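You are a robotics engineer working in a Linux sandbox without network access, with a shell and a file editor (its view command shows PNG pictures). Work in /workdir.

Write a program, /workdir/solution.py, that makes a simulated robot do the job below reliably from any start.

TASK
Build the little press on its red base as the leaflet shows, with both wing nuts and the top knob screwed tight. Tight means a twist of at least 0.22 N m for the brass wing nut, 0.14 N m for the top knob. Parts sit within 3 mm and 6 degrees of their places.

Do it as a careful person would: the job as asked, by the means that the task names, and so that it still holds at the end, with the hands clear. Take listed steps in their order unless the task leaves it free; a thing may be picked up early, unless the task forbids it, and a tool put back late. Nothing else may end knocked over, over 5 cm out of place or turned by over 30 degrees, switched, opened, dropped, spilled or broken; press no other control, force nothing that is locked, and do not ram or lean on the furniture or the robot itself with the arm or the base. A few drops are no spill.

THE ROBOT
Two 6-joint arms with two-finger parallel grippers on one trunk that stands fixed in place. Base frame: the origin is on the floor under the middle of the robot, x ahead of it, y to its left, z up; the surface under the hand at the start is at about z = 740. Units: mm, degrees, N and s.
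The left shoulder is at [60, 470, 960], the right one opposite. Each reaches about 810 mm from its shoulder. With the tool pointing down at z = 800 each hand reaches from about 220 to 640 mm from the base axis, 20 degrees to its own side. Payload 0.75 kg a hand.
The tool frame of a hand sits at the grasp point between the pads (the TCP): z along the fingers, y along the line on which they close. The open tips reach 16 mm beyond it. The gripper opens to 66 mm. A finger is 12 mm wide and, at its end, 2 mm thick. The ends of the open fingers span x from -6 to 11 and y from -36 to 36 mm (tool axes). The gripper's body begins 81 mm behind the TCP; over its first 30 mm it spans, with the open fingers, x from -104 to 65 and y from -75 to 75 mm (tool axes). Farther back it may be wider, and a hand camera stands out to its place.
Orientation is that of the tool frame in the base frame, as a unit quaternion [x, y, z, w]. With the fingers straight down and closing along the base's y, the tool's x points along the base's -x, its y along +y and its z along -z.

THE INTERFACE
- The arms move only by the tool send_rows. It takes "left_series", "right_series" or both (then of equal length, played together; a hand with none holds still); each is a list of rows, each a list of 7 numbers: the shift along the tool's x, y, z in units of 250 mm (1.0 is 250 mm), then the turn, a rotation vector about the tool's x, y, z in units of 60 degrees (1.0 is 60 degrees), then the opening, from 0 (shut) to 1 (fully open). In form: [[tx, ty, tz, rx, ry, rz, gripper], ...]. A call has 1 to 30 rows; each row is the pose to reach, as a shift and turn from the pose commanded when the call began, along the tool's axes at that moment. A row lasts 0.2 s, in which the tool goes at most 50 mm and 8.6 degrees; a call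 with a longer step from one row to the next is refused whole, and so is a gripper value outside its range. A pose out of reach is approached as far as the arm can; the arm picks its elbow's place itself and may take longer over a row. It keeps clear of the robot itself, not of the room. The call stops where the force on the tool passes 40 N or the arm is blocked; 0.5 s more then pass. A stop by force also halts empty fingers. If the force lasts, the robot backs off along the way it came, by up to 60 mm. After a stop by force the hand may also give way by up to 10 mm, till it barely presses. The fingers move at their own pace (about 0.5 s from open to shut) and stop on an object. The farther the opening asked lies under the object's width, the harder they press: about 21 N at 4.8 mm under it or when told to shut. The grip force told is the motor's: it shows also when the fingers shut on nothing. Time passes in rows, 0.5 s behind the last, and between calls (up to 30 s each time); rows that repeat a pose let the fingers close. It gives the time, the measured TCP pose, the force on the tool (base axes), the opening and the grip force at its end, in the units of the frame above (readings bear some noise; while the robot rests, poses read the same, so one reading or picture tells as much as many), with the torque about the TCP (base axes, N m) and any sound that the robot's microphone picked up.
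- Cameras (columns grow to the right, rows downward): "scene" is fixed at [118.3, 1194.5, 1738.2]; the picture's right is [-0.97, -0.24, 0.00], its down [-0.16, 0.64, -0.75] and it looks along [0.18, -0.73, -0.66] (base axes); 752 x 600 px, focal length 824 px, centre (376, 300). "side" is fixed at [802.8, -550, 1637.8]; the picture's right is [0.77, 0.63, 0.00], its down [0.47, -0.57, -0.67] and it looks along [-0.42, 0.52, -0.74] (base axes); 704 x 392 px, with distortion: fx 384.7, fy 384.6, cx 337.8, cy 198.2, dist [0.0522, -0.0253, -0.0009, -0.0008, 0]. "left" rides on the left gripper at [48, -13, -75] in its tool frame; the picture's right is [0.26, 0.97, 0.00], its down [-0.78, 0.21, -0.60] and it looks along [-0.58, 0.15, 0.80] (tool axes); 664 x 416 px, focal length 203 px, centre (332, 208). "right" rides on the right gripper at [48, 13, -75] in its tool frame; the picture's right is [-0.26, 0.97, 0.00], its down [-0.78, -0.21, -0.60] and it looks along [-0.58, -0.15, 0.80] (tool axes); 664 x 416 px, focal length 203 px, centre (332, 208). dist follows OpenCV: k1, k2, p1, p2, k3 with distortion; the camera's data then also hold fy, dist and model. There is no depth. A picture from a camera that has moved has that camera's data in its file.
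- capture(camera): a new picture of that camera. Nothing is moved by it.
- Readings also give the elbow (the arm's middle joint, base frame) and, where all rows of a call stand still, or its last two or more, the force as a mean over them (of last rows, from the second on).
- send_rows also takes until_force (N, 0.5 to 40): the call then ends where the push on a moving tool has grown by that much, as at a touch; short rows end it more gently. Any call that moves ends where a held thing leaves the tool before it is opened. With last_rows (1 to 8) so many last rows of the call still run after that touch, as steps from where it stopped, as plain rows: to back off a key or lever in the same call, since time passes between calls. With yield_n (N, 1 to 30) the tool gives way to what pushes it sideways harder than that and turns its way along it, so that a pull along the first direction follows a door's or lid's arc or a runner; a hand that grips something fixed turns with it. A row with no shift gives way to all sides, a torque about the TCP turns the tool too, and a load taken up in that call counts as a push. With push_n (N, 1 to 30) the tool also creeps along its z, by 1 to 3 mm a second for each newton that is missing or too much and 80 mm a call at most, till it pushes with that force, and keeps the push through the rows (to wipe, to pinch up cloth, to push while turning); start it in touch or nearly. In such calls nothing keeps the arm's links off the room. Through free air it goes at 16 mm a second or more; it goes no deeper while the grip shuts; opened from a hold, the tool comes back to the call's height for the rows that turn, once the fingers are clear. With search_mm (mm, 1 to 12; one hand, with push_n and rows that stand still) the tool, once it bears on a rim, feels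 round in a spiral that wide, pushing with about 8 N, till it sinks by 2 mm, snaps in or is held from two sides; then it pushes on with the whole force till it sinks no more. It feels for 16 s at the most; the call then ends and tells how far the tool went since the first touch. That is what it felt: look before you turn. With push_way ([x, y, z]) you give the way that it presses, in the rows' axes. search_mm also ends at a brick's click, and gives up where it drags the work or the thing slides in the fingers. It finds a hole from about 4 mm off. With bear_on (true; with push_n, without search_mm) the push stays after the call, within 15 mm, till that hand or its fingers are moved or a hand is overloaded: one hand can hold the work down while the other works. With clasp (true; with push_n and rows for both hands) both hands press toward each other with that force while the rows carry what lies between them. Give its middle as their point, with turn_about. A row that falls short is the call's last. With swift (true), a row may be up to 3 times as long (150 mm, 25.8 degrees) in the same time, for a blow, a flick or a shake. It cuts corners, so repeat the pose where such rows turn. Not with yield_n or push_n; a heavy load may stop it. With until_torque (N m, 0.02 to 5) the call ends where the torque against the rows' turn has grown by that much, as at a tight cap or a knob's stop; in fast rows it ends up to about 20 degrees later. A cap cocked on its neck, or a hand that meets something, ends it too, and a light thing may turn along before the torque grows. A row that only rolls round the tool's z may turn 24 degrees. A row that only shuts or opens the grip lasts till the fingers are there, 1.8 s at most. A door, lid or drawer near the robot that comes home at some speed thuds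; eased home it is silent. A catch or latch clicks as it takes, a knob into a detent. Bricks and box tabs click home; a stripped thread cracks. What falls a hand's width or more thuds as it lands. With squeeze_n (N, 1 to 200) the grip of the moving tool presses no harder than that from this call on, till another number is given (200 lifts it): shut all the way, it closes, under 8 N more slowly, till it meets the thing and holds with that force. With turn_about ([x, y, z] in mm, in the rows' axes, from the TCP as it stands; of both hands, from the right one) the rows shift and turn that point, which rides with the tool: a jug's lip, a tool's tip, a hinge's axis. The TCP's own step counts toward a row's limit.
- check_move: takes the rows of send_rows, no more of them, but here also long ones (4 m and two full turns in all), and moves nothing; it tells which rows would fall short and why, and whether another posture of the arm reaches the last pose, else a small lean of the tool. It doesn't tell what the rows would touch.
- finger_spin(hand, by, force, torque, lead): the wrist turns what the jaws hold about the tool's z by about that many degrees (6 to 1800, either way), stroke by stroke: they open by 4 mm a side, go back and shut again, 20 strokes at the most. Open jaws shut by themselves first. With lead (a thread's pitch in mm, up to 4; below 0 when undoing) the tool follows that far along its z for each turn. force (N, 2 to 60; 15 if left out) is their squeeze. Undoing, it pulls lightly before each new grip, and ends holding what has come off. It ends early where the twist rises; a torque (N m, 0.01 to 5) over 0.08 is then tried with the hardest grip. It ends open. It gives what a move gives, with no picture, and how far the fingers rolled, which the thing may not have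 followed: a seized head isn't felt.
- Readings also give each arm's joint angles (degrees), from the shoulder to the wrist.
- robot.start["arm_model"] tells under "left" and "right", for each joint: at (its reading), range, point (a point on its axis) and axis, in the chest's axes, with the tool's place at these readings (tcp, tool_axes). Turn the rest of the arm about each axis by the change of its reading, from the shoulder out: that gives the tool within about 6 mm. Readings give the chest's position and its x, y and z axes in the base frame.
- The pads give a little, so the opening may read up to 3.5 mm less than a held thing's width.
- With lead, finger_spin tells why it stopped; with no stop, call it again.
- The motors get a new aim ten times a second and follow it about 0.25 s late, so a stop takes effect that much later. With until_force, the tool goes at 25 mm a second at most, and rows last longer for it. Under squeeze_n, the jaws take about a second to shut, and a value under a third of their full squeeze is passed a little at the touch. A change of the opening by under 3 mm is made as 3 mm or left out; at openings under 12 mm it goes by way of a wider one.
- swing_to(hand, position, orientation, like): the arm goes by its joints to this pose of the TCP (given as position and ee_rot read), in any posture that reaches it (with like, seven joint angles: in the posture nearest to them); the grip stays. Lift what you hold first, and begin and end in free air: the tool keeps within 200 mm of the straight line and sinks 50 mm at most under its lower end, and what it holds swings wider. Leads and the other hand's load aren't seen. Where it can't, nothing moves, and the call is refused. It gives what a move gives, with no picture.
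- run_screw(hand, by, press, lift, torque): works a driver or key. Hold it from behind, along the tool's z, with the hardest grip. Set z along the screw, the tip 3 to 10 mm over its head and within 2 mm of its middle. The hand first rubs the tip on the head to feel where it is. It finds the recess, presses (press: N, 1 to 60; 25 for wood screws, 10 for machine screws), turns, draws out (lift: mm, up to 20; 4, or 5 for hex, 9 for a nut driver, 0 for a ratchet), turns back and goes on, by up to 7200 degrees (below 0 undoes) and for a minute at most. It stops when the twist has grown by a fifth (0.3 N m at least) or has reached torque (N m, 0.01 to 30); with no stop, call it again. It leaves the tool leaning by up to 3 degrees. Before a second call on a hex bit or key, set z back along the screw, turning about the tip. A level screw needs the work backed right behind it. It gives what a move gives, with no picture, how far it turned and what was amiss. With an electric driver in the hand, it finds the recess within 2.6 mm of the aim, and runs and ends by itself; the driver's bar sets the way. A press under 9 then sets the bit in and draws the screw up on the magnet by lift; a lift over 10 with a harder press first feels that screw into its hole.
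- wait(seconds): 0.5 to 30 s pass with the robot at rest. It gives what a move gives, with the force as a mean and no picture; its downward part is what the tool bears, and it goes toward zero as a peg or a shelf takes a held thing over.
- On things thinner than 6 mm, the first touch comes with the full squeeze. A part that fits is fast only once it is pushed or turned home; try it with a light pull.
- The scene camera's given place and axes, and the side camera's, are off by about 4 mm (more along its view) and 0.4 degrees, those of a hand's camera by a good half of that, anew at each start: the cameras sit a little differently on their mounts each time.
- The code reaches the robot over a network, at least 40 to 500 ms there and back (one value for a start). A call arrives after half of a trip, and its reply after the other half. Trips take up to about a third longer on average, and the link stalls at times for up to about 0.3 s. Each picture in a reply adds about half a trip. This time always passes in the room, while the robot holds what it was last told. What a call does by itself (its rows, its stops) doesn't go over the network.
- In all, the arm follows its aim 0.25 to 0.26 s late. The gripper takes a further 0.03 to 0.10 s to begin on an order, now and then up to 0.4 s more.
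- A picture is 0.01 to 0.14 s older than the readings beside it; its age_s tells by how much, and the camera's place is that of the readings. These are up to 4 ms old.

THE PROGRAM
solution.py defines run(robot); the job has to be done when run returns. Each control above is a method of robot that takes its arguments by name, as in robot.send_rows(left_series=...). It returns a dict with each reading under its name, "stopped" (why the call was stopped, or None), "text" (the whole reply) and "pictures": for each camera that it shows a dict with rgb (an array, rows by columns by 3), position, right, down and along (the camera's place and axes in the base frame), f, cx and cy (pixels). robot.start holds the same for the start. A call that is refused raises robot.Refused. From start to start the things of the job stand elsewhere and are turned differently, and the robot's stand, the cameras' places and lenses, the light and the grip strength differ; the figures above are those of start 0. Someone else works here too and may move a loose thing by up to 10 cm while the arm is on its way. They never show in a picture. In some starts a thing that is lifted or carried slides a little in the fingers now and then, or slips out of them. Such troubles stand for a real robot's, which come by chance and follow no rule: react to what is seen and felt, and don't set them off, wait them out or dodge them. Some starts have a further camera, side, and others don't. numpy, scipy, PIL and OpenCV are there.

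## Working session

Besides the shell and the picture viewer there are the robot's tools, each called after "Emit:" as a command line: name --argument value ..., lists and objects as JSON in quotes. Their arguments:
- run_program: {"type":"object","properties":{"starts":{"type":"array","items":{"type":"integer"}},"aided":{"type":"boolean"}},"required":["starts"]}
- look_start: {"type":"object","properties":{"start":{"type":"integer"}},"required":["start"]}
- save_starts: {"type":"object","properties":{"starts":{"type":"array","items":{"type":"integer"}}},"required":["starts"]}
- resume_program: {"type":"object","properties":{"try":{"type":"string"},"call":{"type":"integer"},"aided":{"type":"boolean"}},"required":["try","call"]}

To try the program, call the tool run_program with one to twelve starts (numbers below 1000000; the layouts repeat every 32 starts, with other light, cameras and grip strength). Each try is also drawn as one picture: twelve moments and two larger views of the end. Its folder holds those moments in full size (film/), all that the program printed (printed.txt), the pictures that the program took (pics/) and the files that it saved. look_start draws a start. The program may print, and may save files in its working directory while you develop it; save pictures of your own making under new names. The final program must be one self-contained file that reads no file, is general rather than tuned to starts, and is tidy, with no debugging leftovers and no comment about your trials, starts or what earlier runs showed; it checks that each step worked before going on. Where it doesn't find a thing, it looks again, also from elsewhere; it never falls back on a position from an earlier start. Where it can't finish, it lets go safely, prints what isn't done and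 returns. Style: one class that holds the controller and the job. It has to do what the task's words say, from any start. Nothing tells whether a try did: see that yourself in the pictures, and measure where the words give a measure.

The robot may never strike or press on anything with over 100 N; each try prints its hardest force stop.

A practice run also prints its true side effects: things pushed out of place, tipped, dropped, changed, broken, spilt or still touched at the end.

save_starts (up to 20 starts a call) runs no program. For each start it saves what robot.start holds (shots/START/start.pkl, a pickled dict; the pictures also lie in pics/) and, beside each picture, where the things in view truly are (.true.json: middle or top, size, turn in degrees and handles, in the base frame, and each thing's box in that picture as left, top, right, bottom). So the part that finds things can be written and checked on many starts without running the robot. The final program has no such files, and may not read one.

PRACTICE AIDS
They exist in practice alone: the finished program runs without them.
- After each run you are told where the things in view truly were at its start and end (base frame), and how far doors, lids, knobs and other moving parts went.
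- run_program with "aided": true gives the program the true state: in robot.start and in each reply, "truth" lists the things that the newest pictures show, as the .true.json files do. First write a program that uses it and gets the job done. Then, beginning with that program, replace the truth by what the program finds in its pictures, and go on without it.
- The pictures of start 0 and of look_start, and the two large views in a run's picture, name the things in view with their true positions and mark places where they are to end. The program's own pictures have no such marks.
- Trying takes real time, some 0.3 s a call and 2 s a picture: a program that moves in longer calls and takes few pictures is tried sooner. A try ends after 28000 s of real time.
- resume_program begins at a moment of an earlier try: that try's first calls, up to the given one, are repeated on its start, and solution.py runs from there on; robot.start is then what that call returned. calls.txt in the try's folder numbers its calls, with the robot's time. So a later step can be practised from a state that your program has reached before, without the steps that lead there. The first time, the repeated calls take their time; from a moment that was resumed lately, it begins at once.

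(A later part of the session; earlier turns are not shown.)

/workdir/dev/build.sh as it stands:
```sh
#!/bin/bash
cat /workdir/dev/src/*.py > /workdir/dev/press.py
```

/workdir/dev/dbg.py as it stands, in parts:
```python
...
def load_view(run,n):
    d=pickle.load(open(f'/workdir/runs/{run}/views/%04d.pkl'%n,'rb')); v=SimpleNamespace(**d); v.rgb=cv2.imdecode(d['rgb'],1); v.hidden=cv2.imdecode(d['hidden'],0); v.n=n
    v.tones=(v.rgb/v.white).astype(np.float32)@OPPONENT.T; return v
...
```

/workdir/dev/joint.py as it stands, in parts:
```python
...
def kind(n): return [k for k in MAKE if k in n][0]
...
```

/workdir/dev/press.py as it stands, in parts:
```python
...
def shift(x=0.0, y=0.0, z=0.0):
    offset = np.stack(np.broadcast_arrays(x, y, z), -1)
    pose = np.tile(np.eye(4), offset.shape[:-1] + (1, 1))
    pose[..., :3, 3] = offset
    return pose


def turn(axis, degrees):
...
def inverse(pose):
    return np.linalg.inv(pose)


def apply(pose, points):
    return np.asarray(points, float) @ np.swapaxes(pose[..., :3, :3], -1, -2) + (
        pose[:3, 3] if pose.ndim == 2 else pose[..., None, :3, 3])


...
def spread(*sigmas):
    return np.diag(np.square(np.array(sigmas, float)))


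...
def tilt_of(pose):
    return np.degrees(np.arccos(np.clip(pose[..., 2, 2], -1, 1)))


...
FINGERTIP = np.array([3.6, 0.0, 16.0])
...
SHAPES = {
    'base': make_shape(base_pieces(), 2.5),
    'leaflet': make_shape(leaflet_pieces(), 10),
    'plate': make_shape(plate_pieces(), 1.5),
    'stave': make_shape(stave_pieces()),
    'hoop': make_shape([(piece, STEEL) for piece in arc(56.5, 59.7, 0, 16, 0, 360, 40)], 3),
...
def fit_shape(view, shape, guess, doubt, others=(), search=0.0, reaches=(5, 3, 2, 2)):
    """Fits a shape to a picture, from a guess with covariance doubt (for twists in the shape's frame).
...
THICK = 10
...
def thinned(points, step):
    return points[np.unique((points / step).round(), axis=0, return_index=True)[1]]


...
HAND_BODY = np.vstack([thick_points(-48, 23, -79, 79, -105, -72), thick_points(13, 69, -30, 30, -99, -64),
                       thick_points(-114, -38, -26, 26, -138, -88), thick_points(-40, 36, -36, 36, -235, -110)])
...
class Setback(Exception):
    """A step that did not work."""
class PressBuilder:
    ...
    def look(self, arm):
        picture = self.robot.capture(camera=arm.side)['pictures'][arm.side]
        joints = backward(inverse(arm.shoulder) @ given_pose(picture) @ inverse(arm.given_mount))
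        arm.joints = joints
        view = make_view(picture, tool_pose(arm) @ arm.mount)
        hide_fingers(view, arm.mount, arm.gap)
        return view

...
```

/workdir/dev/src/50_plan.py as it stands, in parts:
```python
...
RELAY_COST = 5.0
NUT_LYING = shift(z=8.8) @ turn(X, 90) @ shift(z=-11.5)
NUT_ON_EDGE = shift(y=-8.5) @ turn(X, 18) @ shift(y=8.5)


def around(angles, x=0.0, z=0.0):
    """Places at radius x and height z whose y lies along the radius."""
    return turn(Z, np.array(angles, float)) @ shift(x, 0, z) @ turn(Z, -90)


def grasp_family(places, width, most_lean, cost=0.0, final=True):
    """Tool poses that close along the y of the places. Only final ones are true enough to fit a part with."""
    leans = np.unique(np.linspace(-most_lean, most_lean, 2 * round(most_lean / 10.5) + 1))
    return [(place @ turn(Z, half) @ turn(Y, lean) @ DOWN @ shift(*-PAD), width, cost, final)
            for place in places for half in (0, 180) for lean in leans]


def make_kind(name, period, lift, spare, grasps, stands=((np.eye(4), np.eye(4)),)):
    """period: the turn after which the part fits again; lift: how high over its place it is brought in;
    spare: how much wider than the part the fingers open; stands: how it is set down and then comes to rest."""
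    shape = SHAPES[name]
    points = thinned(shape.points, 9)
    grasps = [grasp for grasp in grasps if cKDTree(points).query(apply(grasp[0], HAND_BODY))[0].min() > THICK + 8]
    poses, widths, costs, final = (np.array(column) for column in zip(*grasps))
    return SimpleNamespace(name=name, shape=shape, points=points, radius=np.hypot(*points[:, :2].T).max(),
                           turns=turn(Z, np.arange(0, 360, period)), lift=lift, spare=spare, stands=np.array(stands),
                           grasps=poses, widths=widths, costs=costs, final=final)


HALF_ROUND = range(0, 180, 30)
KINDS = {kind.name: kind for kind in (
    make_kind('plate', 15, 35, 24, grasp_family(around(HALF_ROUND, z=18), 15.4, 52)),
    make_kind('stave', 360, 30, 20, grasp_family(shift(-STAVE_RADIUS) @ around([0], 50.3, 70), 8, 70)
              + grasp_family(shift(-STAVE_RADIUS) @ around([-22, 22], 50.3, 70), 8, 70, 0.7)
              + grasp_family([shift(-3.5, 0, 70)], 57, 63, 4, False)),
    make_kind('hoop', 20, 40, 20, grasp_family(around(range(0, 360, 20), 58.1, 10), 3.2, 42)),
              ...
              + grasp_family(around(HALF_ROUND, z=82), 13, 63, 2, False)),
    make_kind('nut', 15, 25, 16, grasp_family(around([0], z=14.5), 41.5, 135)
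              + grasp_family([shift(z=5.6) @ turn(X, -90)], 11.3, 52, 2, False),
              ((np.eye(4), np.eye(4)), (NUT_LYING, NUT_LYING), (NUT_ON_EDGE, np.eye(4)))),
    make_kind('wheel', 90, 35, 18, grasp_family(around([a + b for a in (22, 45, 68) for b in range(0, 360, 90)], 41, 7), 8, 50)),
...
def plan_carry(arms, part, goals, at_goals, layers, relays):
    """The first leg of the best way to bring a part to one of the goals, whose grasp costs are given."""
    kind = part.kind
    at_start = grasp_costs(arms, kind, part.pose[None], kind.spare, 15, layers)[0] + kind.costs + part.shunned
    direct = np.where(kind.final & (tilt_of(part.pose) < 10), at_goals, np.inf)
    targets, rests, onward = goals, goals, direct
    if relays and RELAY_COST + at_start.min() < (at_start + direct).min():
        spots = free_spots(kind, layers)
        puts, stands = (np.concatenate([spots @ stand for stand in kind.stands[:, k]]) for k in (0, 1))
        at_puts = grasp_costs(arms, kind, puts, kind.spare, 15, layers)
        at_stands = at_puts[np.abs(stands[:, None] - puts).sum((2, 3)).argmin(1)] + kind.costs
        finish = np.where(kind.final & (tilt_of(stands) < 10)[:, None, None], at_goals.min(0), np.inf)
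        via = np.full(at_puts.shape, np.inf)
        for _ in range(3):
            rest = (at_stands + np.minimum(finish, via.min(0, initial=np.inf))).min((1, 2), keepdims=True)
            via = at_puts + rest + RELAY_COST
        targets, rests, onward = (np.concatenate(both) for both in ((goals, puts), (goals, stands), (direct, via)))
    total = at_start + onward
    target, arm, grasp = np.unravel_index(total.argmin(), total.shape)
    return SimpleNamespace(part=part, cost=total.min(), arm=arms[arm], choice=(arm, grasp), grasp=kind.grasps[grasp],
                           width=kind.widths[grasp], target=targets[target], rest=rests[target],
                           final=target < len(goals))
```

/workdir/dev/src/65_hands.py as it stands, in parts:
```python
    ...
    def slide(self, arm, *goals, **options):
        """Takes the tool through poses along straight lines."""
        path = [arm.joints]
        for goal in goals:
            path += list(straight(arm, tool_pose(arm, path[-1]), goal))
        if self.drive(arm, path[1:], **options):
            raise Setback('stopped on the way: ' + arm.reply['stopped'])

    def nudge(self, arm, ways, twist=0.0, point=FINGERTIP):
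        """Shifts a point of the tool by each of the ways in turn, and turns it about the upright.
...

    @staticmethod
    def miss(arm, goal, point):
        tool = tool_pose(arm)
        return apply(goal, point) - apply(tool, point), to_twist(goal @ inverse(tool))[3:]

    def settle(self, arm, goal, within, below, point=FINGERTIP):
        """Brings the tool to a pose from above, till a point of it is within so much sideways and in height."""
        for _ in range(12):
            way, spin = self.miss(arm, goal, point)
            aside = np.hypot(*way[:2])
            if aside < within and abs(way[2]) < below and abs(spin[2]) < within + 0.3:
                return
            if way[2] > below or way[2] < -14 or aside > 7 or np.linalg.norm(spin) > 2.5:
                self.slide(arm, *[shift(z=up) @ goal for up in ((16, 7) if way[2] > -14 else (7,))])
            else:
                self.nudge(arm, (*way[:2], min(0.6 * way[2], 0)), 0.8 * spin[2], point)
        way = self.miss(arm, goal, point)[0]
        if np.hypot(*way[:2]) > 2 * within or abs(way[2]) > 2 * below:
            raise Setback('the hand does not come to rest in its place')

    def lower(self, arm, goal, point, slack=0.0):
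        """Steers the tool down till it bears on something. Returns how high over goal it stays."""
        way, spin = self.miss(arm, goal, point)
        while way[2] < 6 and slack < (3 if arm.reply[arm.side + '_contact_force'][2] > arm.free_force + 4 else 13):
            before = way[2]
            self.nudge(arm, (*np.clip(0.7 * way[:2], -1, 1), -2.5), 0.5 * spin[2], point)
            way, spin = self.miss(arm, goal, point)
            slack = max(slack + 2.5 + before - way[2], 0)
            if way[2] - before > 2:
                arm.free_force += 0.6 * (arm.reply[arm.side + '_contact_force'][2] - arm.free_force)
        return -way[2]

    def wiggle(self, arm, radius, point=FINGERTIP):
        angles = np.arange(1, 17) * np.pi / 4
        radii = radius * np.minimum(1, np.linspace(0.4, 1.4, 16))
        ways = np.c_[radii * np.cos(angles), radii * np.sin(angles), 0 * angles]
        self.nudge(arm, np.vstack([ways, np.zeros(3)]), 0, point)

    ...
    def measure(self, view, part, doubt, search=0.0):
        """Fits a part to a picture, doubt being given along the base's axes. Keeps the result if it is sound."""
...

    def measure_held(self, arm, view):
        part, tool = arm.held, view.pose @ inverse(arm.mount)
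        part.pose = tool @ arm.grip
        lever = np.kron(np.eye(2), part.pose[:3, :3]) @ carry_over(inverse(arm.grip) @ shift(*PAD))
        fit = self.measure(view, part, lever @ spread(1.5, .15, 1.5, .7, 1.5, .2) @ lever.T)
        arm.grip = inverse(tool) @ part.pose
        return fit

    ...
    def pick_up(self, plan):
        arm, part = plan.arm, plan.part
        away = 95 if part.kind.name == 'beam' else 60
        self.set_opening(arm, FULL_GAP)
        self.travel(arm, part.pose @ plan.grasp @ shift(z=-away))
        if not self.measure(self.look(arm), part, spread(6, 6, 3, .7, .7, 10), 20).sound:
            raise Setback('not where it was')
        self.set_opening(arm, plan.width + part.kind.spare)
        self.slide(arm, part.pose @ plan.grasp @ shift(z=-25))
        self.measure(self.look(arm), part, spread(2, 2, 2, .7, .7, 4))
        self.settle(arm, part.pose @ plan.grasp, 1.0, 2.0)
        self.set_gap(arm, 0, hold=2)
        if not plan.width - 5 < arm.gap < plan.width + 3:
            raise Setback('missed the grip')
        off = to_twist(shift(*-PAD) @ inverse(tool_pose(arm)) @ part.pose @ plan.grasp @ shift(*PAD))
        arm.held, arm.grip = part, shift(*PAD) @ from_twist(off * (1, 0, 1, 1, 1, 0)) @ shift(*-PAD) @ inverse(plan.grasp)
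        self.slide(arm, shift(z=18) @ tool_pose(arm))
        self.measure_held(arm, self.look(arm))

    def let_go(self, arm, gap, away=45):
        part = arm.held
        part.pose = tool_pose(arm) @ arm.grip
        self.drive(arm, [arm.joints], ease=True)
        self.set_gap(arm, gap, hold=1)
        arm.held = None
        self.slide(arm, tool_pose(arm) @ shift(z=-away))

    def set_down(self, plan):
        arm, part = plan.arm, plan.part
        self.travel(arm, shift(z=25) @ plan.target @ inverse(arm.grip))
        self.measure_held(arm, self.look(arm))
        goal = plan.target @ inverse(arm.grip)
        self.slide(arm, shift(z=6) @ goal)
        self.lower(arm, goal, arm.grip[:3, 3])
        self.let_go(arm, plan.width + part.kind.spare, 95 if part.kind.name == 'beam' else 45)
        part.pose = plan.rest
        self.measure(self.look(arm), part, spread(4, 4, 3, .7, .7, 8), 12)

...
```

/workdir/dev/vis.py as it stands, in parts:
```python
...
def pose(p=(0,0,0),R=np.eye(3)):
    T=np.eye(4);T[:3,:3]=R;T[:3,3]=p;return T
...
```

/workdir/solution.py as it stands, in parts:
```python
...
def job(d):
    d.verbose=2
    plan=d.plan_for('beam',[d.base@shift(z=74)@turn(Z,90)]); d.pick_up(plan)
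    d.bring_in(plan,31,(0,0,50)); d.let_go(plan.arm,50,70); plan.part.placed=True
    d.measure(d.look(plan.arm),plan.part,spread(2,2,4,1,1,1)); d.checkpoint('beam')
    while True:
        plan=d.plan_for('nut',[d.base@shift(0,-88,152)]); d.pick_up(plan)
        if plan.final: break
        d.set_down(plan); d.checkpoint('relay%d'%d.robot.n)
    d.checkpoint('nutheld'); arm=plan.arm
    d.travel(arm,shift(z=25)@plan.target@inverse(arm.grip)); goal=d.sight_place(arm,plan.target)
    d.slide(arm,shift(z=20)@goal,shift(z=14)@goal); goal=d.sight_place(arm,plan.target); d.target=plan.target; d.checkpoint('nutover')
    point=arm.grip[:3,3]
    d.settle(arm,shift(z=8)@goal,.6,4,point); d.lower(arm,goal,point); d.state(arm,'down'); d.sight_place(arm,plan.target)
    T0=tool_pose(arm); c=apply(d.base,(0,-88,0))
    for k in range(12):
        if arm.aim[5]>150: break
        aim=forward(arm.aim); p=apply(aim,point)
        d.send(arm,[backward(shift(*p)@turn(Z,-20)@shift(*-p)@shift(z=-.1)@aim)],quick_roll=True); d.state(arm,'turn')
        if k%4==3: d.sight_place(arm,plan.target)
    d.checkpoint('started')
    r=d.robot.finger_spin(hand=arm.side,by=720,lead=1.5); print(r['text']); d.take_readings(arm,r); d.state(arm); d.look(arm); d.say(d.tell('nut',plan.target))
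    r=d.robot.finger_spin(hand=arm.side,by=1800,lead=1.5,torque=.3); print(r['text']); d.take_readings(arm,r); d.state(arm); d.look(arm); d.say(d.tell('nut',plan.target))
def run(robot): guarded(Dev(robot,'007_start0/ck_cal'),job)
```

```bash
cd /workdir/dev; python - <<'E'
p='src/50_plan.py'; s=open(p).read()
s=s.replace('''NUT_LYING = shift(z=8.8) @ turn(X, 90) @ shift(z=-11.5)
NUT_ON_EDGE = shift(y=-8.5) @ turn(X, 18) @ shift(y=8.5)
''','')
a=s.index("def make_kind("); b=s.index("HALF_ROUND =")
s=s[:a]+'''def resting(shape, tilt):
    """The pose of a shape, tilted so, that lies on the table with its middle over the origin."""
    corners = apply(tilt, shape.corners)
    return shift(*-(corners.min(0) + corners.max(0))[:2] / 2, -corners[:, 2].min()) @ tilt


def make_kind(name, period, lift, spare, grasps, axis=X, rests=(0,), puts=((0, 0),)):
    """period: the turn after which the part fits again; lift: how high over its place it is brought in;
    spare: how much wider than the part the fingers open; rests: the tilts about axis in which it may lie;
    puts: the tilts in which it may be set down, each with the one in which it then comes to rest."""
    shape = SHAPES[name]
    points = thinned(shape.points, 7)
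    grasps = [grasp for grasp in grasps if cKDTree(points).query(apply(grasp[0], HAND_BODY))[0].min() > THICK + 8]
    poses, widths, costs, final = (np.array(column) for column in zip(*grasps))
    return SimpleNamespace(name=name, shape=shape, points=points, radius=np.hypot(*points[:, :2].T).max(),
                           turns=turn(Z, np.arange(0, 360, period)), lift=lift, spare=spare,
                           rests=np.array([resting(shape, turn(axis, tilt)) for tilt in rests]),
                           stands=np.array([[resting(shape, turn(axis, tilt)) for tilt in put] for put in puts]),
                           grasps=poses, widths=widths, costs=costs, final=final)


'''+s[b:]
s=s.replace("""              ((np.eye(4), np.eye(4)), (NUT_LYING, NUT_LYING), (NUT_ON_EDGE, np.eye(4)))),""","""              X, (0, 90, 119), ((0, 0), (15, 0), (30, 0), (90, 119), (119, 119))),""")
s=s.replace("grasp_family(around([0], z=14.5), 41.5, 135)","grasp_family(around([0], z=14.5), 41.5, 168)")
s=s.replace("at_stands = at_puts[np.abs(stands[:, None] - puts).sum((2, 3)).argmin(1)] + kind.costs","at_stands = at_puts[cKDTree(puts.reshape(-1, 16)).query(stands.reshape(-1, 16))[1]] + kind.costs")
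open(p,'w').write(s)
p='src/65_hands.py'; s=open(p).read()
a=s.index("    def settle("); b=s.index("    def wiggle(")
s=s[:a]+'''    @staticmethod
    def bears(arm):
        return arm.reply[arm.side + '_contact_force'][2] > arm.free_force + 4

    def step_down(self, arm, goal, point, depth):
        """One step down, steered toward goal. Returns how far the tool sank."""
        way, spin = self.miss(arm, goal, point)
        self.nudge(arm, (*np.clip(0.7 * way[:2], -2, 2), -depth), 0.6 * spin[2], point)
        sunk = self.miss(arm, goal, point)[0][2] - way[2]
        if depth > 1 and sunk > 0.7 * depth:
            arm.free_force += 0.5 * (arm.reply[arm.side + '_contact_force'][2] - arm.free_force)
        return sunk

    def settle(self, arm, goal, within, below, point=FINGERTIP):
        """Brings the tool to a pose from above, till a point of it is within so much sideways and in height."""
        for step in range(16):
            way, spin = self.miss(arm, goal, point)
            aside, touches = np.hypot(*way[:2]), step > 1 and self.bears(arm)
            loose = 1 + step / 12 + 0.5 * touches
            if aside < within * loose and abs(spin[2]) < (within + 0.3) * loose and -below - 2.5 * touches < way[2] < below * loose:
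                return
            if touches or not -14 < way[2] < below * loose or aside > 7 or np.linalg.norm(spin) > 2.5:
                self.slide(arm, *[shift(z=up) @ goal for up in ((16, 7) if way[2] > -14 else (7,))])
            else:
                self.step_down(arm, goal, point, max(-0.6 * way[2], 0))
        raise Setback('the hand does not come to rest in its place')

    def lower(self, arm, goal, point, slack=0.0):
        """Steers the tool down till it bears on something. Returns how high over goal it stays."""
        while (height := -self.miss(arm, goal, point)[0][2]) > -6 and slack < (3 if self.bears(arm) else 13):
            slack = max(slack + 2.5 - self.step_down(arm, goal, point, 2.5), 0)
        return height

'''+s[b:]
s=s.replace('''    def measure_held(''','''    def measure_resting(self, view, part, search):
        """Measures a part on the table, in whichever of its ways to lie fits best."""
        rests = part.kind.rests
        spot = min(part.pose @ inverse(rests), key=tilt_of)
        trials = [SimpleNamespace(**vars(part) | {'pose': spot @ rest}) for rest in rests]
        others, self.parts = self.parts, [other for other in self.parts if other is not part]
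        fits = [self.measure(view, trial, spread(6, 6, 2, *[.7 + tilt_of(trial.pose) / 30] * 2, 10), search) for trial in trials]
        self.parts = others
        best = max(fits, key=lambda fit: fit.quality * fit.sound)
        if best.sound:
            part.pose = best.pose
        return best

    def measure_held(''')
s=s.replace("self.measure(self.look(arm), part, spread(6, 6, 3, .7, .7, 10), 20).sound","self.measure_resting(self.look(arm), part, 20).sound")
s=s.replace("self.measure(self.look(arm), part, spread(4, 4, 3, .7, .7, 8), 12)","self.measure_resting(self.look(arm), part, 12)")
s=s.replace("        arm.held = None\n","        arm.held, arm.free_force = None, 3.5\n")
open(p,'w').write(s)
E
./build.sh; python - <<'E'
from dbg import *
for n in (98,100,102):
    v=load_view('016_start0',n); f=v.fits[0]; K=KINDS['nut']; spot=min(f[2]@inverse(K.rests),key=tilt_of)
    for r in K.rests:
        g=spot@r; level=np.kron(np.eye(2),g[:3,:3].T); fit=fit_shape(v,K.shape,g,level@spread(6,6,2,4,4,10)@level.T,[],12); print(n,'%.2f'%fit.quality,fit.pose[:3,3],tilt_of(fit.pose))
E
sed -i "s/    plan=d.plan_for('beam'.*//; s/    d.bring_in(plan,31.*//; s/    d.measure(d.look(plan.arm),plan.part,spread(2,2,4,1,1,1)); d.checkpoint('beam')/    d.fixed_look('side'); d.say([t for t in d.robot.truth if 'beam' in t['name']])/; s#007_start0/ck_cal#016_start0/ck_beam#" ../solution.py; cat ../solution.py
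```

```text
98 0.21 [ 437.28 -215.07  738.71] 3.056114475476752
98 0.48 [ 454.94 -213.6   747.84] 88.33442980488273
98 0.60 [ 452.96 -211.5   753.89] 119.32699975687224
100 0.18 [ 448.64 -210.34  737.12] 1.237463973447788
100 0.41 [ 455.46 -212.79  745.18] 92.13694651593262
100 0.55 [ 454.66 -212.04  750.31] 116.35499761503053
102 0.17 [ 449.35 -208.86  737.28] 0.9725267259343607
102 0.46 [ 455.05 -213.06  745.43] 93.35380001043151
102 0.52 [ 453.5  -212.3   752.05] 120.27329816087237
import sys; sys.path.insert(0,'/workdir/dev')
from devrun import *
def job(d):
    d.verbose=2


    d.fixed_look('side'); d.say([t for t in d.robot.truth if 'beam' in t['name']])
    while True:
        plan=d.plan_for('nut',[d.base@shift(0,-88,152)]); d.pick_up(plan)
        if plan.final: break
        d.set_down(plan); d.checkpoint('relay%d'%d.robot.n)
    d.checkpoint('nutheld'); arm=plan.arm
    d.travel(arm,shift(z=25)@plan.target@inverse(arm.grip)); goal=d.sight_place(arm,plan.target)
    d.slide(arm,shift(z=20)@goal,shift(z=14)@goal); goal=d.sight_place(arm,plan.target); d.target=plan.target; d.checkpoint('nutover')
    point=arm.grip[:3,3]
    d.settle(arm,shift(z=8)@goal,.6,4,point); d.lower(arm,goal,point); d.state(arm,'down'); d.sight_place(arm,plan.target)
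    T0=tool_pose(arm); c=apply(d.base,(0,-88,0))
    for k in range(12):
        if arm.aim[5]>150: break
        aim=forward(arm.aim); p=apply(aim,point)
        d.send(arm,[backward(shift(*p)@turn(Z,-20)@shift(*-p)@shift(z=-.1)@aim)],quick_roll=True); d.state(arm,'turn')
        if k%4==3: d.sight_place(arm,plan.target)
    d.checkpoint('started')
    r=d.robot.finger_spin(hand=arm.side,by=720,lead=1.5); print(r['text']); d.take_readings(arm,r); d.state(arm); d.look(arm); d.say(d.tell('nut',plan.target))
    r=d.robot.finger_spin(hand=arm.side,by=1800,lead=1.5,torque=.3); print(r['text']); d.take_readings(arm,r); d.state(arm); d.look(arm); d.say(d.tell('nut',plan.target))
def run(robot): guarded(Dev(robot,'016_start0/ck_beam'),job)
```

Emit:
resume_program --try "016_start0" --call 69 --aided true

```text
start 0: the program ran to its end; ended at 261 s after 79 calls; force stops 0; side effects: press nut0 is still touched; picture: runs/017_start0/film.png
truly, at the start (base frame, mm): drain plate middle [471.0, 288.0, 753.0], turned -15.0 degrees; stave panel middle [270.0, 28.0, 780.0], turned -128.0 degrees; stave panel middle [517.0, 142.0, 780.0], turned -66.0 degrees; stave panel middle [296.0, 545.0, 780.0], turned 10.0 degrees; stave panel middle [285.0, 105.0, 780.0], turned -111.0 degrees; stave panel middle [258.0, 379.0, 780.0], turned 150.0 degrees; press hoop middle [361.0, -326.0, 748.0], turned -128.0 degrees; press beam middle [602.0, -274.0, 797.0], turned -86.0 degrees; hand wheel middle [476.0, -106.0, 746.0], turned 157.0 degrees; brass wing nut middle [377.0, -133.0, 749.0], turned 135.0 degrees; brass wing nut middle [549.0, 5.0, 749.0], turned -129.0 degrees; top knob middle [515.0, -244.0, 751.0], turned 50.0 degrees
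truly, at the end (base frame, mm): drain plate middle [471.0, 288.0, 753.0], turned -15.0 degrees; stave panel middle [270.0, 28.0, 780.0], turned -128.0 degrees; stave panel middle [517.0, 142.0, 780.0], turned -66.0 degrees; stave panel middle [296.0, 545.0, 780.0], turned 10.0 degrees; stave panel middle [285.0, 105.0, 780.0], turned -111.0 degrees; stave panel middle [258.0, 379.0, 780.0], turned 150.0 degrees; press hoop middle [361.0, -326.0, 748.0], turned -128.0 degrees; press beam middle [410.0, 50.0, 871.0], turned -90.0 degrees; hand wheel middle [476.0, -106.0, 746.0], turned 157.0 degrees; brass wing nut middle [410.0, -38.0, 904.0], turned 91.0 degrees; brass wing nut middle [549.0, 5.0, 749.0], turned -129.0 degrees; top knob middle [515.0, -244.0, 751.0], turned 50.0 degrees; leaflet middle [762.0, 95.0, 873.0], turned -96.0 degrees
.37, -0.06, 0.03] gap 41.1
143 209s turn tip [  0.2 -87.  164.1] yaw 66.0 lag [-0.2 -0.5 -0.6 -0.1  0.1  0.6] F [15.1, 18.0, 9.0] T [-0.37, -0.08, 0.06] gap 41.1
144 209s   fit nut q0.55 w118 [410.4 -33.4 892.9 yaw 155.7 tilt 3.5] moved [-0.2  0.1  0.1  0.8  0.5 -0. ] true [410 -38 904] y156 t0 z[893 916]
144 209s   base q0.55 w140 [ 0.8 -1.1 -0.   0.   0.  -0. ]
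144 209s CHECKPOINT started
   STOPPED 145 the grip shut on nothing
time_s: 232.6
left_position: [245.3, 569.6, 1077.7]
left_ee_rot: [-0.245, 0.969, 0.001, 0.003]
left_contact_force: [0.1, -0.1, -0.3]
left_mean force: [0.05, 0.09, -0.08]
left_ft_torque: [0.0, 0.02, -0.03]
left_finger_gap: 65.9
left_grasp_force: 0.0
left_joint angles: [-28.2, -28.3, 0.0, 113.5, 0.0, 94.5, 0.1]
left_elbow: [-18.9, 428.1, 1252.0]
right_position: [415.0, -45.4, 914.3]
right_ee_rot: [0.721, 0.692, -0.029, -0.014]
right_contact_force: [-4.2, -3.6, 1.7]
right_mean force: [-5.03, -4.62, 1.26]
right_ft_torque: [-0.11, 0.01, 0.01]
right_finger_gap: 16.6
right_grasp_force: 14.0
right_joint angles: [49.4, 48.6, 0.0, 41.4, 2.0, 93.1, 141.8]
right_elbow: [231.9, -269.0, 1113.8]
chest position: [0.1, -0.0, 959.9]
chest axes: [[1.0, 0.0, 0.0001], [0.0, 1.0, 0.0001], [-0.0001, -0.0001, 1.0]]
fingers rolled: 3.0
strokes: 1
stopped: the grip shut on nothing
145 233s  tip [  0.  -90.5 159.5] yaw 86.0 lag [ 0.2 -0.4 -1.7 -0.3  0.5 21.2] F [-4.2, -3.6, 1.7] T [-0.11, 0.01, 0.01] gap 16.6
146 233s true [410 -38 904] y116 t0 z[893 916]
   STOPPED 147 the arm has no room for the strokes
time_s: 261.2
left_position: [245.3, 569.6, 1077.7]
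left_ee_rot: [-0.245, 0.969, 0.001, 0.003]
left_contact_force: [-0.1, -0.4, 0.8]
left_ft_torque: [0.01, 0.0, 0.0]
left_finger_gap: 65.9
left_grasp_force: 0.1
left_joint angles: [-28.2, -28.3, 0.0, 113.5, 0.0, 94.5, 0.1]
left_elbow: [-18.9, 428.1, 1252.0]
right_position: [413.0, -42.4, 912.9]
right_ee_rot: [0.889, 0.456, -0.033, -0.012]
right_contact_force: [-1.7, -0.8, 0.9]
right_ft_torque: [-0.33, -0.04, 0.06]
right_finger_gap: 17.4
right_grasp_force: 12.7
right_joint angles: [49.5, 48.6, 0.0, 41.7, 2.7, 92.6, 175.2]
right_elbow: [231.9, -269.0, 1113.8]
chest position: [0.2, 0.1, 959.9]
chest axes: [[1.0, 0.0, 0.0], [0.0, 1.0, 0.0], [0.0, 0.0, 1.0]]
fingers rolled: 3.0
strokes: 3
stopped: the arm has no room for the strokes
147 261s  tip [ -0.2 -88.  158.1] yaw 52.8 lag [  0.1  -0.6  -1.7  -1.1   0.9 -12.2] F [-1.7, -0.8, 0.9] T [-0.33, -0.04, 0.06] gap 17.4
148 261s true [410 -38 904] y91 t0 z[893 916]
```

```bash
cd /workdir; ls; ls dev dev/src runs; wc -l dev/src/*.py
```

```text
dev
pics
runs
shots
solution.py
start0
view
dev:
__pycache__
a.txt
b.txt
bases.pkl
build.sh
common.py
dbg.py
devrun.py
e1.py
err0.pkl
errfit.py
fing.py
geo.py
jl.py
joint.py
kin.py
lib0.py
press.py
show.py
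src
t1.py
t10.py
t11.py
t12.py
t13.py
t14.py
t15.py
t16.py
t17.py
t18.py
t19.py
t2.py
t20.py
t21.py
t22.py
t23.py
t24.py
t3.py
t4.py
t5.py
t6.py
t7.py
t8.py
t9.py
vis.py

dev/src:
10_head.py
20_shapes.py
30_vision.py
35_find.py
40_room.py
50_plan.py
60_control.py
65_hands.py

runs:
003_start5
004_start0
005_start0
006_start0
006_start11
006_start14
006_start5
007_start0
008_start0
009_start0
010_start0
011_start0
012_start0
013_start0
014_start0
015_start0
016_start0
017_start0
  153 dev/src/10_head.py
  142 dev/src/20_shapes.py
  200 dev/src/30_vision.py
   16 dev/src/35_find.py
  127 dev/src/40_room.py
  117 dev/src/50_plan.py
  132 dev/src/60_control.py
  230 dev/src/65_hands.py
 1117 total
```

```bash
cd /workdir; cat solution.py; echo ------; cat runs/017_start0/printed.txt | cut -c1-260 | head -200
```

```text
import sys; sys.path.insert(0,'/workdir/dev')
from devrun import *
def job(d):
    d.verbose=2


    d.fixed_look('side'); d.say([t for t in d.robot.truth if 'beam' in t['name']])
    while True:
        plan=d.plan_for('nut',[d.base@shift(0,-88,152)]); d.pick_up(plan)
        if plan.final: break
        d.set_down(plan); d.checkpoint('relay%d'%d.robot.n)
    d.checkpoint('nutheld'); arm=plan.arm
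    d.travel(arm,shift(z=25)@plan.target@inverse(arm.grip)); goal=d.sight_place(arm,plan.target)
    d.slide(arm,shift(z=20)@goal,shift(z=14)@goal); goal=d.sight_place(arm,plan.target); d.target=plan.target; d.checkpoint('nutover')
    point=arm.grip[:3,3]
    d.settle(arm,shift(z=8)@goal,.6,4,point); d.lower(arm,goal,point); d.state(arm,'down'); d.sight_place(arm,plan.target)
    T0=tool_pose(arm); c=apply(d.base,(0,-88,0))
    for k in range(12):
        if arm.aim[5]>150: break
        aim=forward(arm.aim); p=apply(aim,point)
        d.send(arm,[backward(shift(*p)@turn(Z,-20)@shift(*-p)@shift(z=-.1)@aim)],quick_roll=True); d.state(arm,'turn')
        if k%4==3: d.sight_place(arm,plan.target)
    d.checkpoint('started')
    r=d.robot.finger_spin(hand=arm.side,by=720,lead=1.5); print(r['text']); d.take_readings(arm,r); d.state(arm); d.look(arm); d.say(d.tell('nut',plan.target))
    r=d.robot.finger_spin(hand=arm.side,by=1800,lead=1.5,torque=.3); print(r['text']); d.take_readings(arm,r); d.state(arm); d.look(arm); d.say(d.tell('nut',plan.target))
def run(robot): guarded(Dev(robot,'016_start0/ck_beam'),job)
------
70 0s [{'name': 'press beam', 'centre': [410.0, 50.0, 871.0], 'size': [210.0, 86.0, 115.0], 'yaw': -90.0, 'tilt': 0, 'foot_top_z': [814.0, 929.0]}]
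70 0s PLAN nut right cost 18.6 final False lean 0 0 [368.9 -141.1 749.0 yaw 135.0 tilt 90.0] -> [459.7 -215.6 748.5 yaw -120.0 tilt 90.0]
72 131s   fit nut q0.23 w110 [372.3 -127.7 740.4 yaw 134.2 tilt 0.0] moved [ 7.  -0.8 -0.1  0.   0.  -0.8] true [ 377 -133  749] y135 t90 z[740 758]
72 131s   fit nut q0.62 w148 [370.5 -137.6 748.2 yaw 134.8 tilt 91.7] moved [ 1.3 -0.8  3.6  1.7 -0.3 -1.4] true [ 377 -133  749] y135 t90 z[740 758]
72 131s   fit nut q0.50 w155 [371.5 -136.4 753.7 yaw 134.6 tilt 115.2] moved [ 1.5  1.3  1.6 -3.7 -1.6 -2.4] true [ 377 -133  749] y135 t90 z[740 758]
74 132s   fit nut q0.56 w117 [370.5 -137.9 749.0 yaw 134.1 tilt 91.7] moved [-0.2  0.8 -0.1  0.  -0.6 -0.1] true [ 377 -133  749] y135 t90 z[740 758]
79 136s   settle S(0.1 1.5 9.6) (-1.1 -0.1 2.9|5) (-1.5 -1.5 -0.2|4) (-1.1 -1.2 -0.6|4) (-0.5 -0.2 -0.9|5) [0.3 0.3 0.1] elbow 90
80 138s   gap 0 -> 10.7 force 21.3
82 139s   fit nut q0.51 w64 [370.5 -139.2 765.6 yaw 134.0 tilt 92.3] moved [-0.3  0.3  0.   0.  -0.  -0.1] true [ 377 -135  765] y133 t92 z[755 776]
84 143s   fit nut q0.55 w61 [456.7 -214.9 773.3 yaw -120.2 tilt 89.8] moved [-0.  -0.7  0.   0.   0.   0.7] true [ 446 -214  773] y-121 t89 z[763 784]
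89 147s   lower (0.8 1.0 6.0|4) (-1.1 -0.6 1.1|3) (-0.3 -1.1 0.6|6) (-0.0 -0.4 0.6|10) [0.2 0.1 0.1]
91 149s   gap 27.3 -> 27.8 force 0.1
93 150s   fit nut q0.23 w102 [452.9 -216.7 739.9 yaw -117.5 tilt 0.0] moved [ 4.4  5.8 -0.1  0.  -0.   2.5] true [ 446 -218  749] y-124 t90 z[734 764]
93 150s   fit nut q0.37 w123 [457.2 -219.3 749.7 yaw -124.3 tilt 89.9] moved [ 4.5  1.2  0.3  0.  -4.3 -3.9] true [ 446 -218  749] y-124 t90 z[734 764]
93 150s   fit nut q0.27 w141 [456.6 -218.4 752.5 yaw -118.7 tilt 116.3] moved [ 4.  -1.2 -1.5 -2.7  1.2 -0.4] true [ 446 -218  749] y-124 t90 z[734 764]
93 150s CHECKPOINT relay93
93 150s PLAN nut right cost 7.6 final False lean 27 32 [457.2 -219.3 749.7 yaw -124.3 tilt 89.9] -> [382.8 -160.0 744.2 yaw -90.0 tilt 30.0]
95 160s   fit nut q0.16 w161 [437.2 -218.6 740.8 yaw -128.1 tilt 3.9] moved [11.2 -5.7  0.3  0.3  0.1 -3.9] true [ 446 -218  749] y-124 t90 z[734 764]
95 160s   fit nut q0.49 w164 [455.8 -219.4 750.3 yaw -129.7 tilt 89.3] moved [ 0.8  0.7  1.1  0.1 -5.3 -6.1] true [ 446 -218  749] y-124 t90 z[734 764]
95 160s   fit nut q0.26 w164 [454.1 -216.7 754.3 yaw -124.1 tilt 113.2] moved [-0.8  0.5  0.8 -5.6  0.3  0.3] true [ 446 -218  749] y-124 t90 z[734 764]
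97 162s   fit nut q0.46 w160 [456.1 -219.5 750.7 yaw -131.1 tilt 89.4] moved [-0.1  0.3 -0.2  0.3 -1.4 -0.3] true [ 446 -218  749] y-124 t90 z[734 764]
100 164s   settle S(-0.4 -1.3 6.4) (0.5 -0.8 3.5|7) (0.9 0.2 3.5|11) [0.1 0.  0. ] elbow 104
101 166s   gap 0 -> 41.1 force 21.0
103 167s   fit nut q0.39 w125 [459.4 -217.5 768.1 yaw -131.1 tilt 89.2] moved [-0.2 -0.7 -1.6 -0.2  0.1 -0.3] true [ 450 -215  766] y-127 t90 z[751 781]
105 172s   fit nut q0.36 w126 [383.6 -158.9 768.7 yaw -90.4 tilt 30.6] moved [-0.1 -0.4  0.1  0.3  0.1 -0.3] true [ 377 -163  777] y-94 t31 z[760 794]
110 176s   lower (1.0 0.2 3.6|5) (1.5 0.3 2.0|5) (1.6 0.3 1.9|9) (1.5 0.4 1.9|9) [-0.2 -0.2  0.1]
112 178s   gap 57.5 -> 57.0 force 0.1
114 179s   fit nut q0.38 w126 [384.7 -158.4 739.5 yaw -93.0 tilt 0.1] moved [-1.6  4.7 -0.5  0.1 -0.  -3. ] true [ 385 -162  751] y-99 t0 z[740 763]
114 179s   fit nut q0.25 w147 [391.5 -159.9 749.1 yaw -89.8 tilt 92.9] moved [-0.1  0.6 -0.4  2.9  0.2  0.5] true [ 385 -162  751] y-99 t0 z[740 763]
114 179s   fit nut q0.27 w146 [390.9 -160.3 752.7 yaw -90.2 tilt 119.6] moved [ 0.3 -1.6 -2.4  0.6  0.5  1.4] true [ 385 -162  751] y-99 t0 z[740 763]
114 179s CHECKPOINT relay114
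114 179s PLAN nut right cost 0.1 final True lean 0 0 [384.7 -158.4 739.5 yaw -93.0 tilt 0.1] -> [410.1 -32.8 892.0 yaw -45.0 tilt 0.0]
116 185s   fit nut q0.57 w140 [386.1 -158.0 740.4 yaw -99.0 tilt 0.0] moved [-0.5  1.3  0.9 -0.1 -0.  -6. ] true [ 385 -162  751] y-99 t0 z[740 763]
116 185s   fit nut q0.20 w158 [392.3 -159.7 748.5 yaw -92.2 tilt 87.8] moved [ 0.9  0.5  3.4 -2.3  0.8  0.2] true [ 385 -162  751] y-99 t0 z[740 763]
116 185s   fit nut q0.19 w148 [393.5 -162.7 752.1 yaw -90.3 tilt 117.3] moved [ 3.8 -0.7 -0.7 -1.8  2.6 -0.9] true [ 385 -162  751] y-99 t0 z[740 763]
118 187s   fit nut q0.55 w140 [386.0 -158.1 741.7 yaw -98.8 tilt 0.2] moved [ 0.1 -0.   1.3 -0.1  0.   0.3] true [ 385 -162  751] y-99 t0 z[740 763]
121 189s   settle S(-0.0 0.2 7.8) (-0.3 0.2 3.0|5) (-0.4 -0.1 0.9|6) [-0.1  0.1 -0.1] elbow 94
122 190s   gap 0 -> 41.1 force 21.2
124 192s   fit nut q0.67 w119 [384.7 -158.6 757.9 yaw -98.6 tilt 0.7] moved [-0.1 -0.2  0.2 -0.3  0.1  0. ] true [ 384 -163  768] y-99 t0 z[756 780]
124 192s CHECKPOINT nutheld
126 196s   fit nut q0.60 w116 [408.5 -32.8 916.4 yaw -45.1 tilt 0.1] moved [-0.   0.  -0.3 -0.2  0.  -0. ] true [409 -38 927] y-45 t1 z[915 939]
126 196s   base q0.56 w212 [ 0.6 -0.3  0.1 -0.   0.   0. ]
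128 197s   fit nut q0.62 w117 [410.4 -33.3 903.3 yaw -44.8 tilt 0.2] moved [-0.   0.3 -0.4  0.2  0.1 -0. ] true [411 -39 915] y-45 t1 z[903 926]
128 197s   base q0.56 w209 [ 0.2 -0.3  0.1 -0.  -0.   0. ]
128 197s CHECKPOINT nutover
128 197s   settle  [-0.2  0.1 -0.2] elbow 40
133 202s   lower (1.1 -0.2 10.1|4) (0.6 -0.8 5.7|5) (-0.5 -0.1 2.1|6) (-0.5 -0.1 2.1|8) (-0.4 0.0 2.0|11) [-0.5  0.   0.2]
133 202s down tip [ -0.6 -88.7 164.8] yaw -135.2 lag [-0.1 -0.4 -0.7 -0.1  0.1 -0.3] F [12.7, 15.9, 10.6] T [-0.48, 0.17, -0.02] gap 41.1
134 202s   fit nut q0.60 w119 [409.0 -32.8 894.0 yaw -45.2 tilt 0.8] moved [-0.  -0.2 -0.1 -1.  -0.   0. ] true [410 -38 905] y-45 t0 z[893 916]
134 202s   base q0.56 w204 [ 0.2 -0.4 -0.1 -0.  -0.   0. ]
135 203s turn tip [ -0.9 -88.4 164.9] yaw -154.1 lag [-0.1 -0.1 -1.3 -0.2  0.6  0.7] F [-5.7, -6.9, -0.9] T [0.23, 0.04, 0.03] gap 41.1
136 204s turn tip [ -1.  -88.  164.9] yaw -174.1 lag [-0.2  0.2 -1.8 -0.   0.9  0.6] F [-14.9, -18.9, -4.5] T [0.39, -0.34, 0.05] gap 41.1
137 205s turn tip [ -0.8 -87.5 165.2] yaw 166.1 lag [-0.2 -0.3 -0.8 -0.1  0.2  0.8] F [-17.5, -20.0, -4.2] T [0.41, -0.35, 0.09] gap 41.1
138 205s turn tip [ -0.9 -87.2 165.3] yaw 146.0 lag [-0.3 -0.3 -0.9  0.1  0.2  0.6] F [-16.0, -20.2, -4.8] T [0.43, -0.47, 0.06] gap 41.1
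139 205s   fit nut q0.41 w120 [410.3 -32.3 893.9 yaw -123.9 tilt 2.1] moved [-0.   0.5 -0.4  0.9  0.1  0. ] true [410 -38 905] y-124 t0 z[893 916]
139 205s   base q0.70 w126 [ 0.7  0.   0.1 -0.   0.  -0. ]
140 207s turn tip [ -0.8 -87.1 165. ] yaw 126.0 lag [-0.2 -0.3 -0.8 -0.   0.1  0.6] F [-16.5, -18.3, -5.4] T [0.4, -0.56, 0.09] gap 41.1
141 208s turn tip [ -0.1 -86.8 164.4] yaw 106.3 lag [-0.3 -0.5 -0.6  0.2  0.1  0.8] F [10.0, 13.5, 7.3] T [0.28, -0.41, 0.09] gap 41.1
142 208s turn tip [ -0.  -86.8 164.1] yaw 86.0 lag [-0.3 -0.7 -0.3  0.1 -0.1  0.6] F [14.3, 17.9, 9.3] T [-0.37, -0.06, 0.03] gap 41.1
143 209s turn tip [  0.2 -87.  164.1] yaw 66.0 lag [-0.2 -0.5 -0.6 -0.1  0.1  0.6] F [15.1, 18.0, 9.0] T [-0.37, -0.08, 0.06] gap 41.1
144 209s   fit nut q0.55 w118 [410.4 -33.4 892.9 yaw 155.7 tilt 3.5] moved [-0.2  0.1  0.1  0.8  0.5 -0. ] true [410 -38 904] y156 t0 z[893 916]
144 209s   base q0.55 w140 [ 0.8 -1.1 -0.   0.   0.  -0. ]
144 209s CHECKPOINT started
   STOPPED 145 the grip shut on nothing
time_s: 232.6
left_position: [245.3, 569.6, 1077.7]
left_ee_rot: [-0.245, 0.969, 0.001, 0.003]
left_contact_force: [0.1, -0.1, -0.3]
left_mean force: [0.05, 0.09, -0.08]
left_ft_torque: [0.0, 0.02, -0.03]
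left_finger_gap: 65.9
left_grasp_force: 0.0
left_joint angles: [-28.2, -28.3, 0.0, 113.5, 0.0, 94.5, 0.1]
left_elbow: [-18.9, 428.1, 1252.0]
right_position: [415.0, -45.4, 914.3]
right_ee_rot: [0.721, 0.692, -0.029, -0.014]
right_contact_force: [-4.2, -3.6, 1.7]
right_mean force: [-5.03, -4.62, 1.26]
right_ft_torque: [-0.11, 0.01, 0.01]
right_finger_gap: 16.6
right_grasp_force: 14.0
right_joint angles: [49.4, 48.6, 0.0, 41.4, 2.0, 93.1, 141.8]
right_elbow: [231.9, -269.0, 1113.8]
chest position: [0.1, -0.0, 959.9]
chest axes: [[1.0, 0.0, 0.0001], [0.0, 1.0, 0.0001], [-0.0001, -0.0001, 1.0]]
fingers rolled: 3.0
strokes: 1
stopped: the grip shut on nothing
145 233s  tip [  0.  -90.5 159.5] yaw 86.0 lag [ 0.2 -0.4 -1.7 -0.3  0.5 21.2] F [-4.2, -3.6, 1.7] T [-0.11, 0.01, 0.01] gap 16.6
146 233s true [410 -38 904] y116 t0 z[893 916]
   STOPPED 147 the arm has no room for the strokes
time_s: 261.2
left_position: [245.3, 569.6, 1077.7]
left_ee_rot: [-0.245, 0.969, 0.001, 0.003]
left_contact_force: [-0.1, -0.4, 0.8]
left_ft_torque: [0.01, 0.0, 0.0]
left_finger_gap: 65.9
left_grasp_force: 0.1
left_joint angles: [-28.2, -28.3, 0.0, 113.5, 0.0, 94.5, 0.1]
left_elbow: [-18.9, 428.1, 1252.0]
right_position: [413.0, -42.4, 912.9]
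right_ee_rot: [0.889, 0.456, -0.033, -0.012]
right_contact_force: [-1.7, -0.8, 0.9]
right_ft_torque: [-0.33, -0.04, 0.06]
right_finger_gap: 17.4
right_grasp_force: 12.7
right_joint angles: [49.5, 48.6, 0.0, 41.7, 2.7, 92.6, 175.2]
right_elbow: [231.9, -269.0, 1113.8]
chest position: [0.2, 0.1, 959.9]
chest axes: [[1.0, 0.0, 0.0], [0.0, 1.0, 0.0], [0.0, 0.0, 1.0]]
fingers rolled: 3.0
strokes: 3
stopped: the arm has no room for the strokes
147 261s  tip [ -0.2 -88.  158.1] yaw 52.8 lag [  0.1  -0.6  -1.7  -1.1   0.9 -12.2] F [-1.7, -0.8, 0.9] T [-0.33, -0.04, 0.06] gap 17.4
148 261s true [410 -38 904] y91 t0 z[893 916]
```

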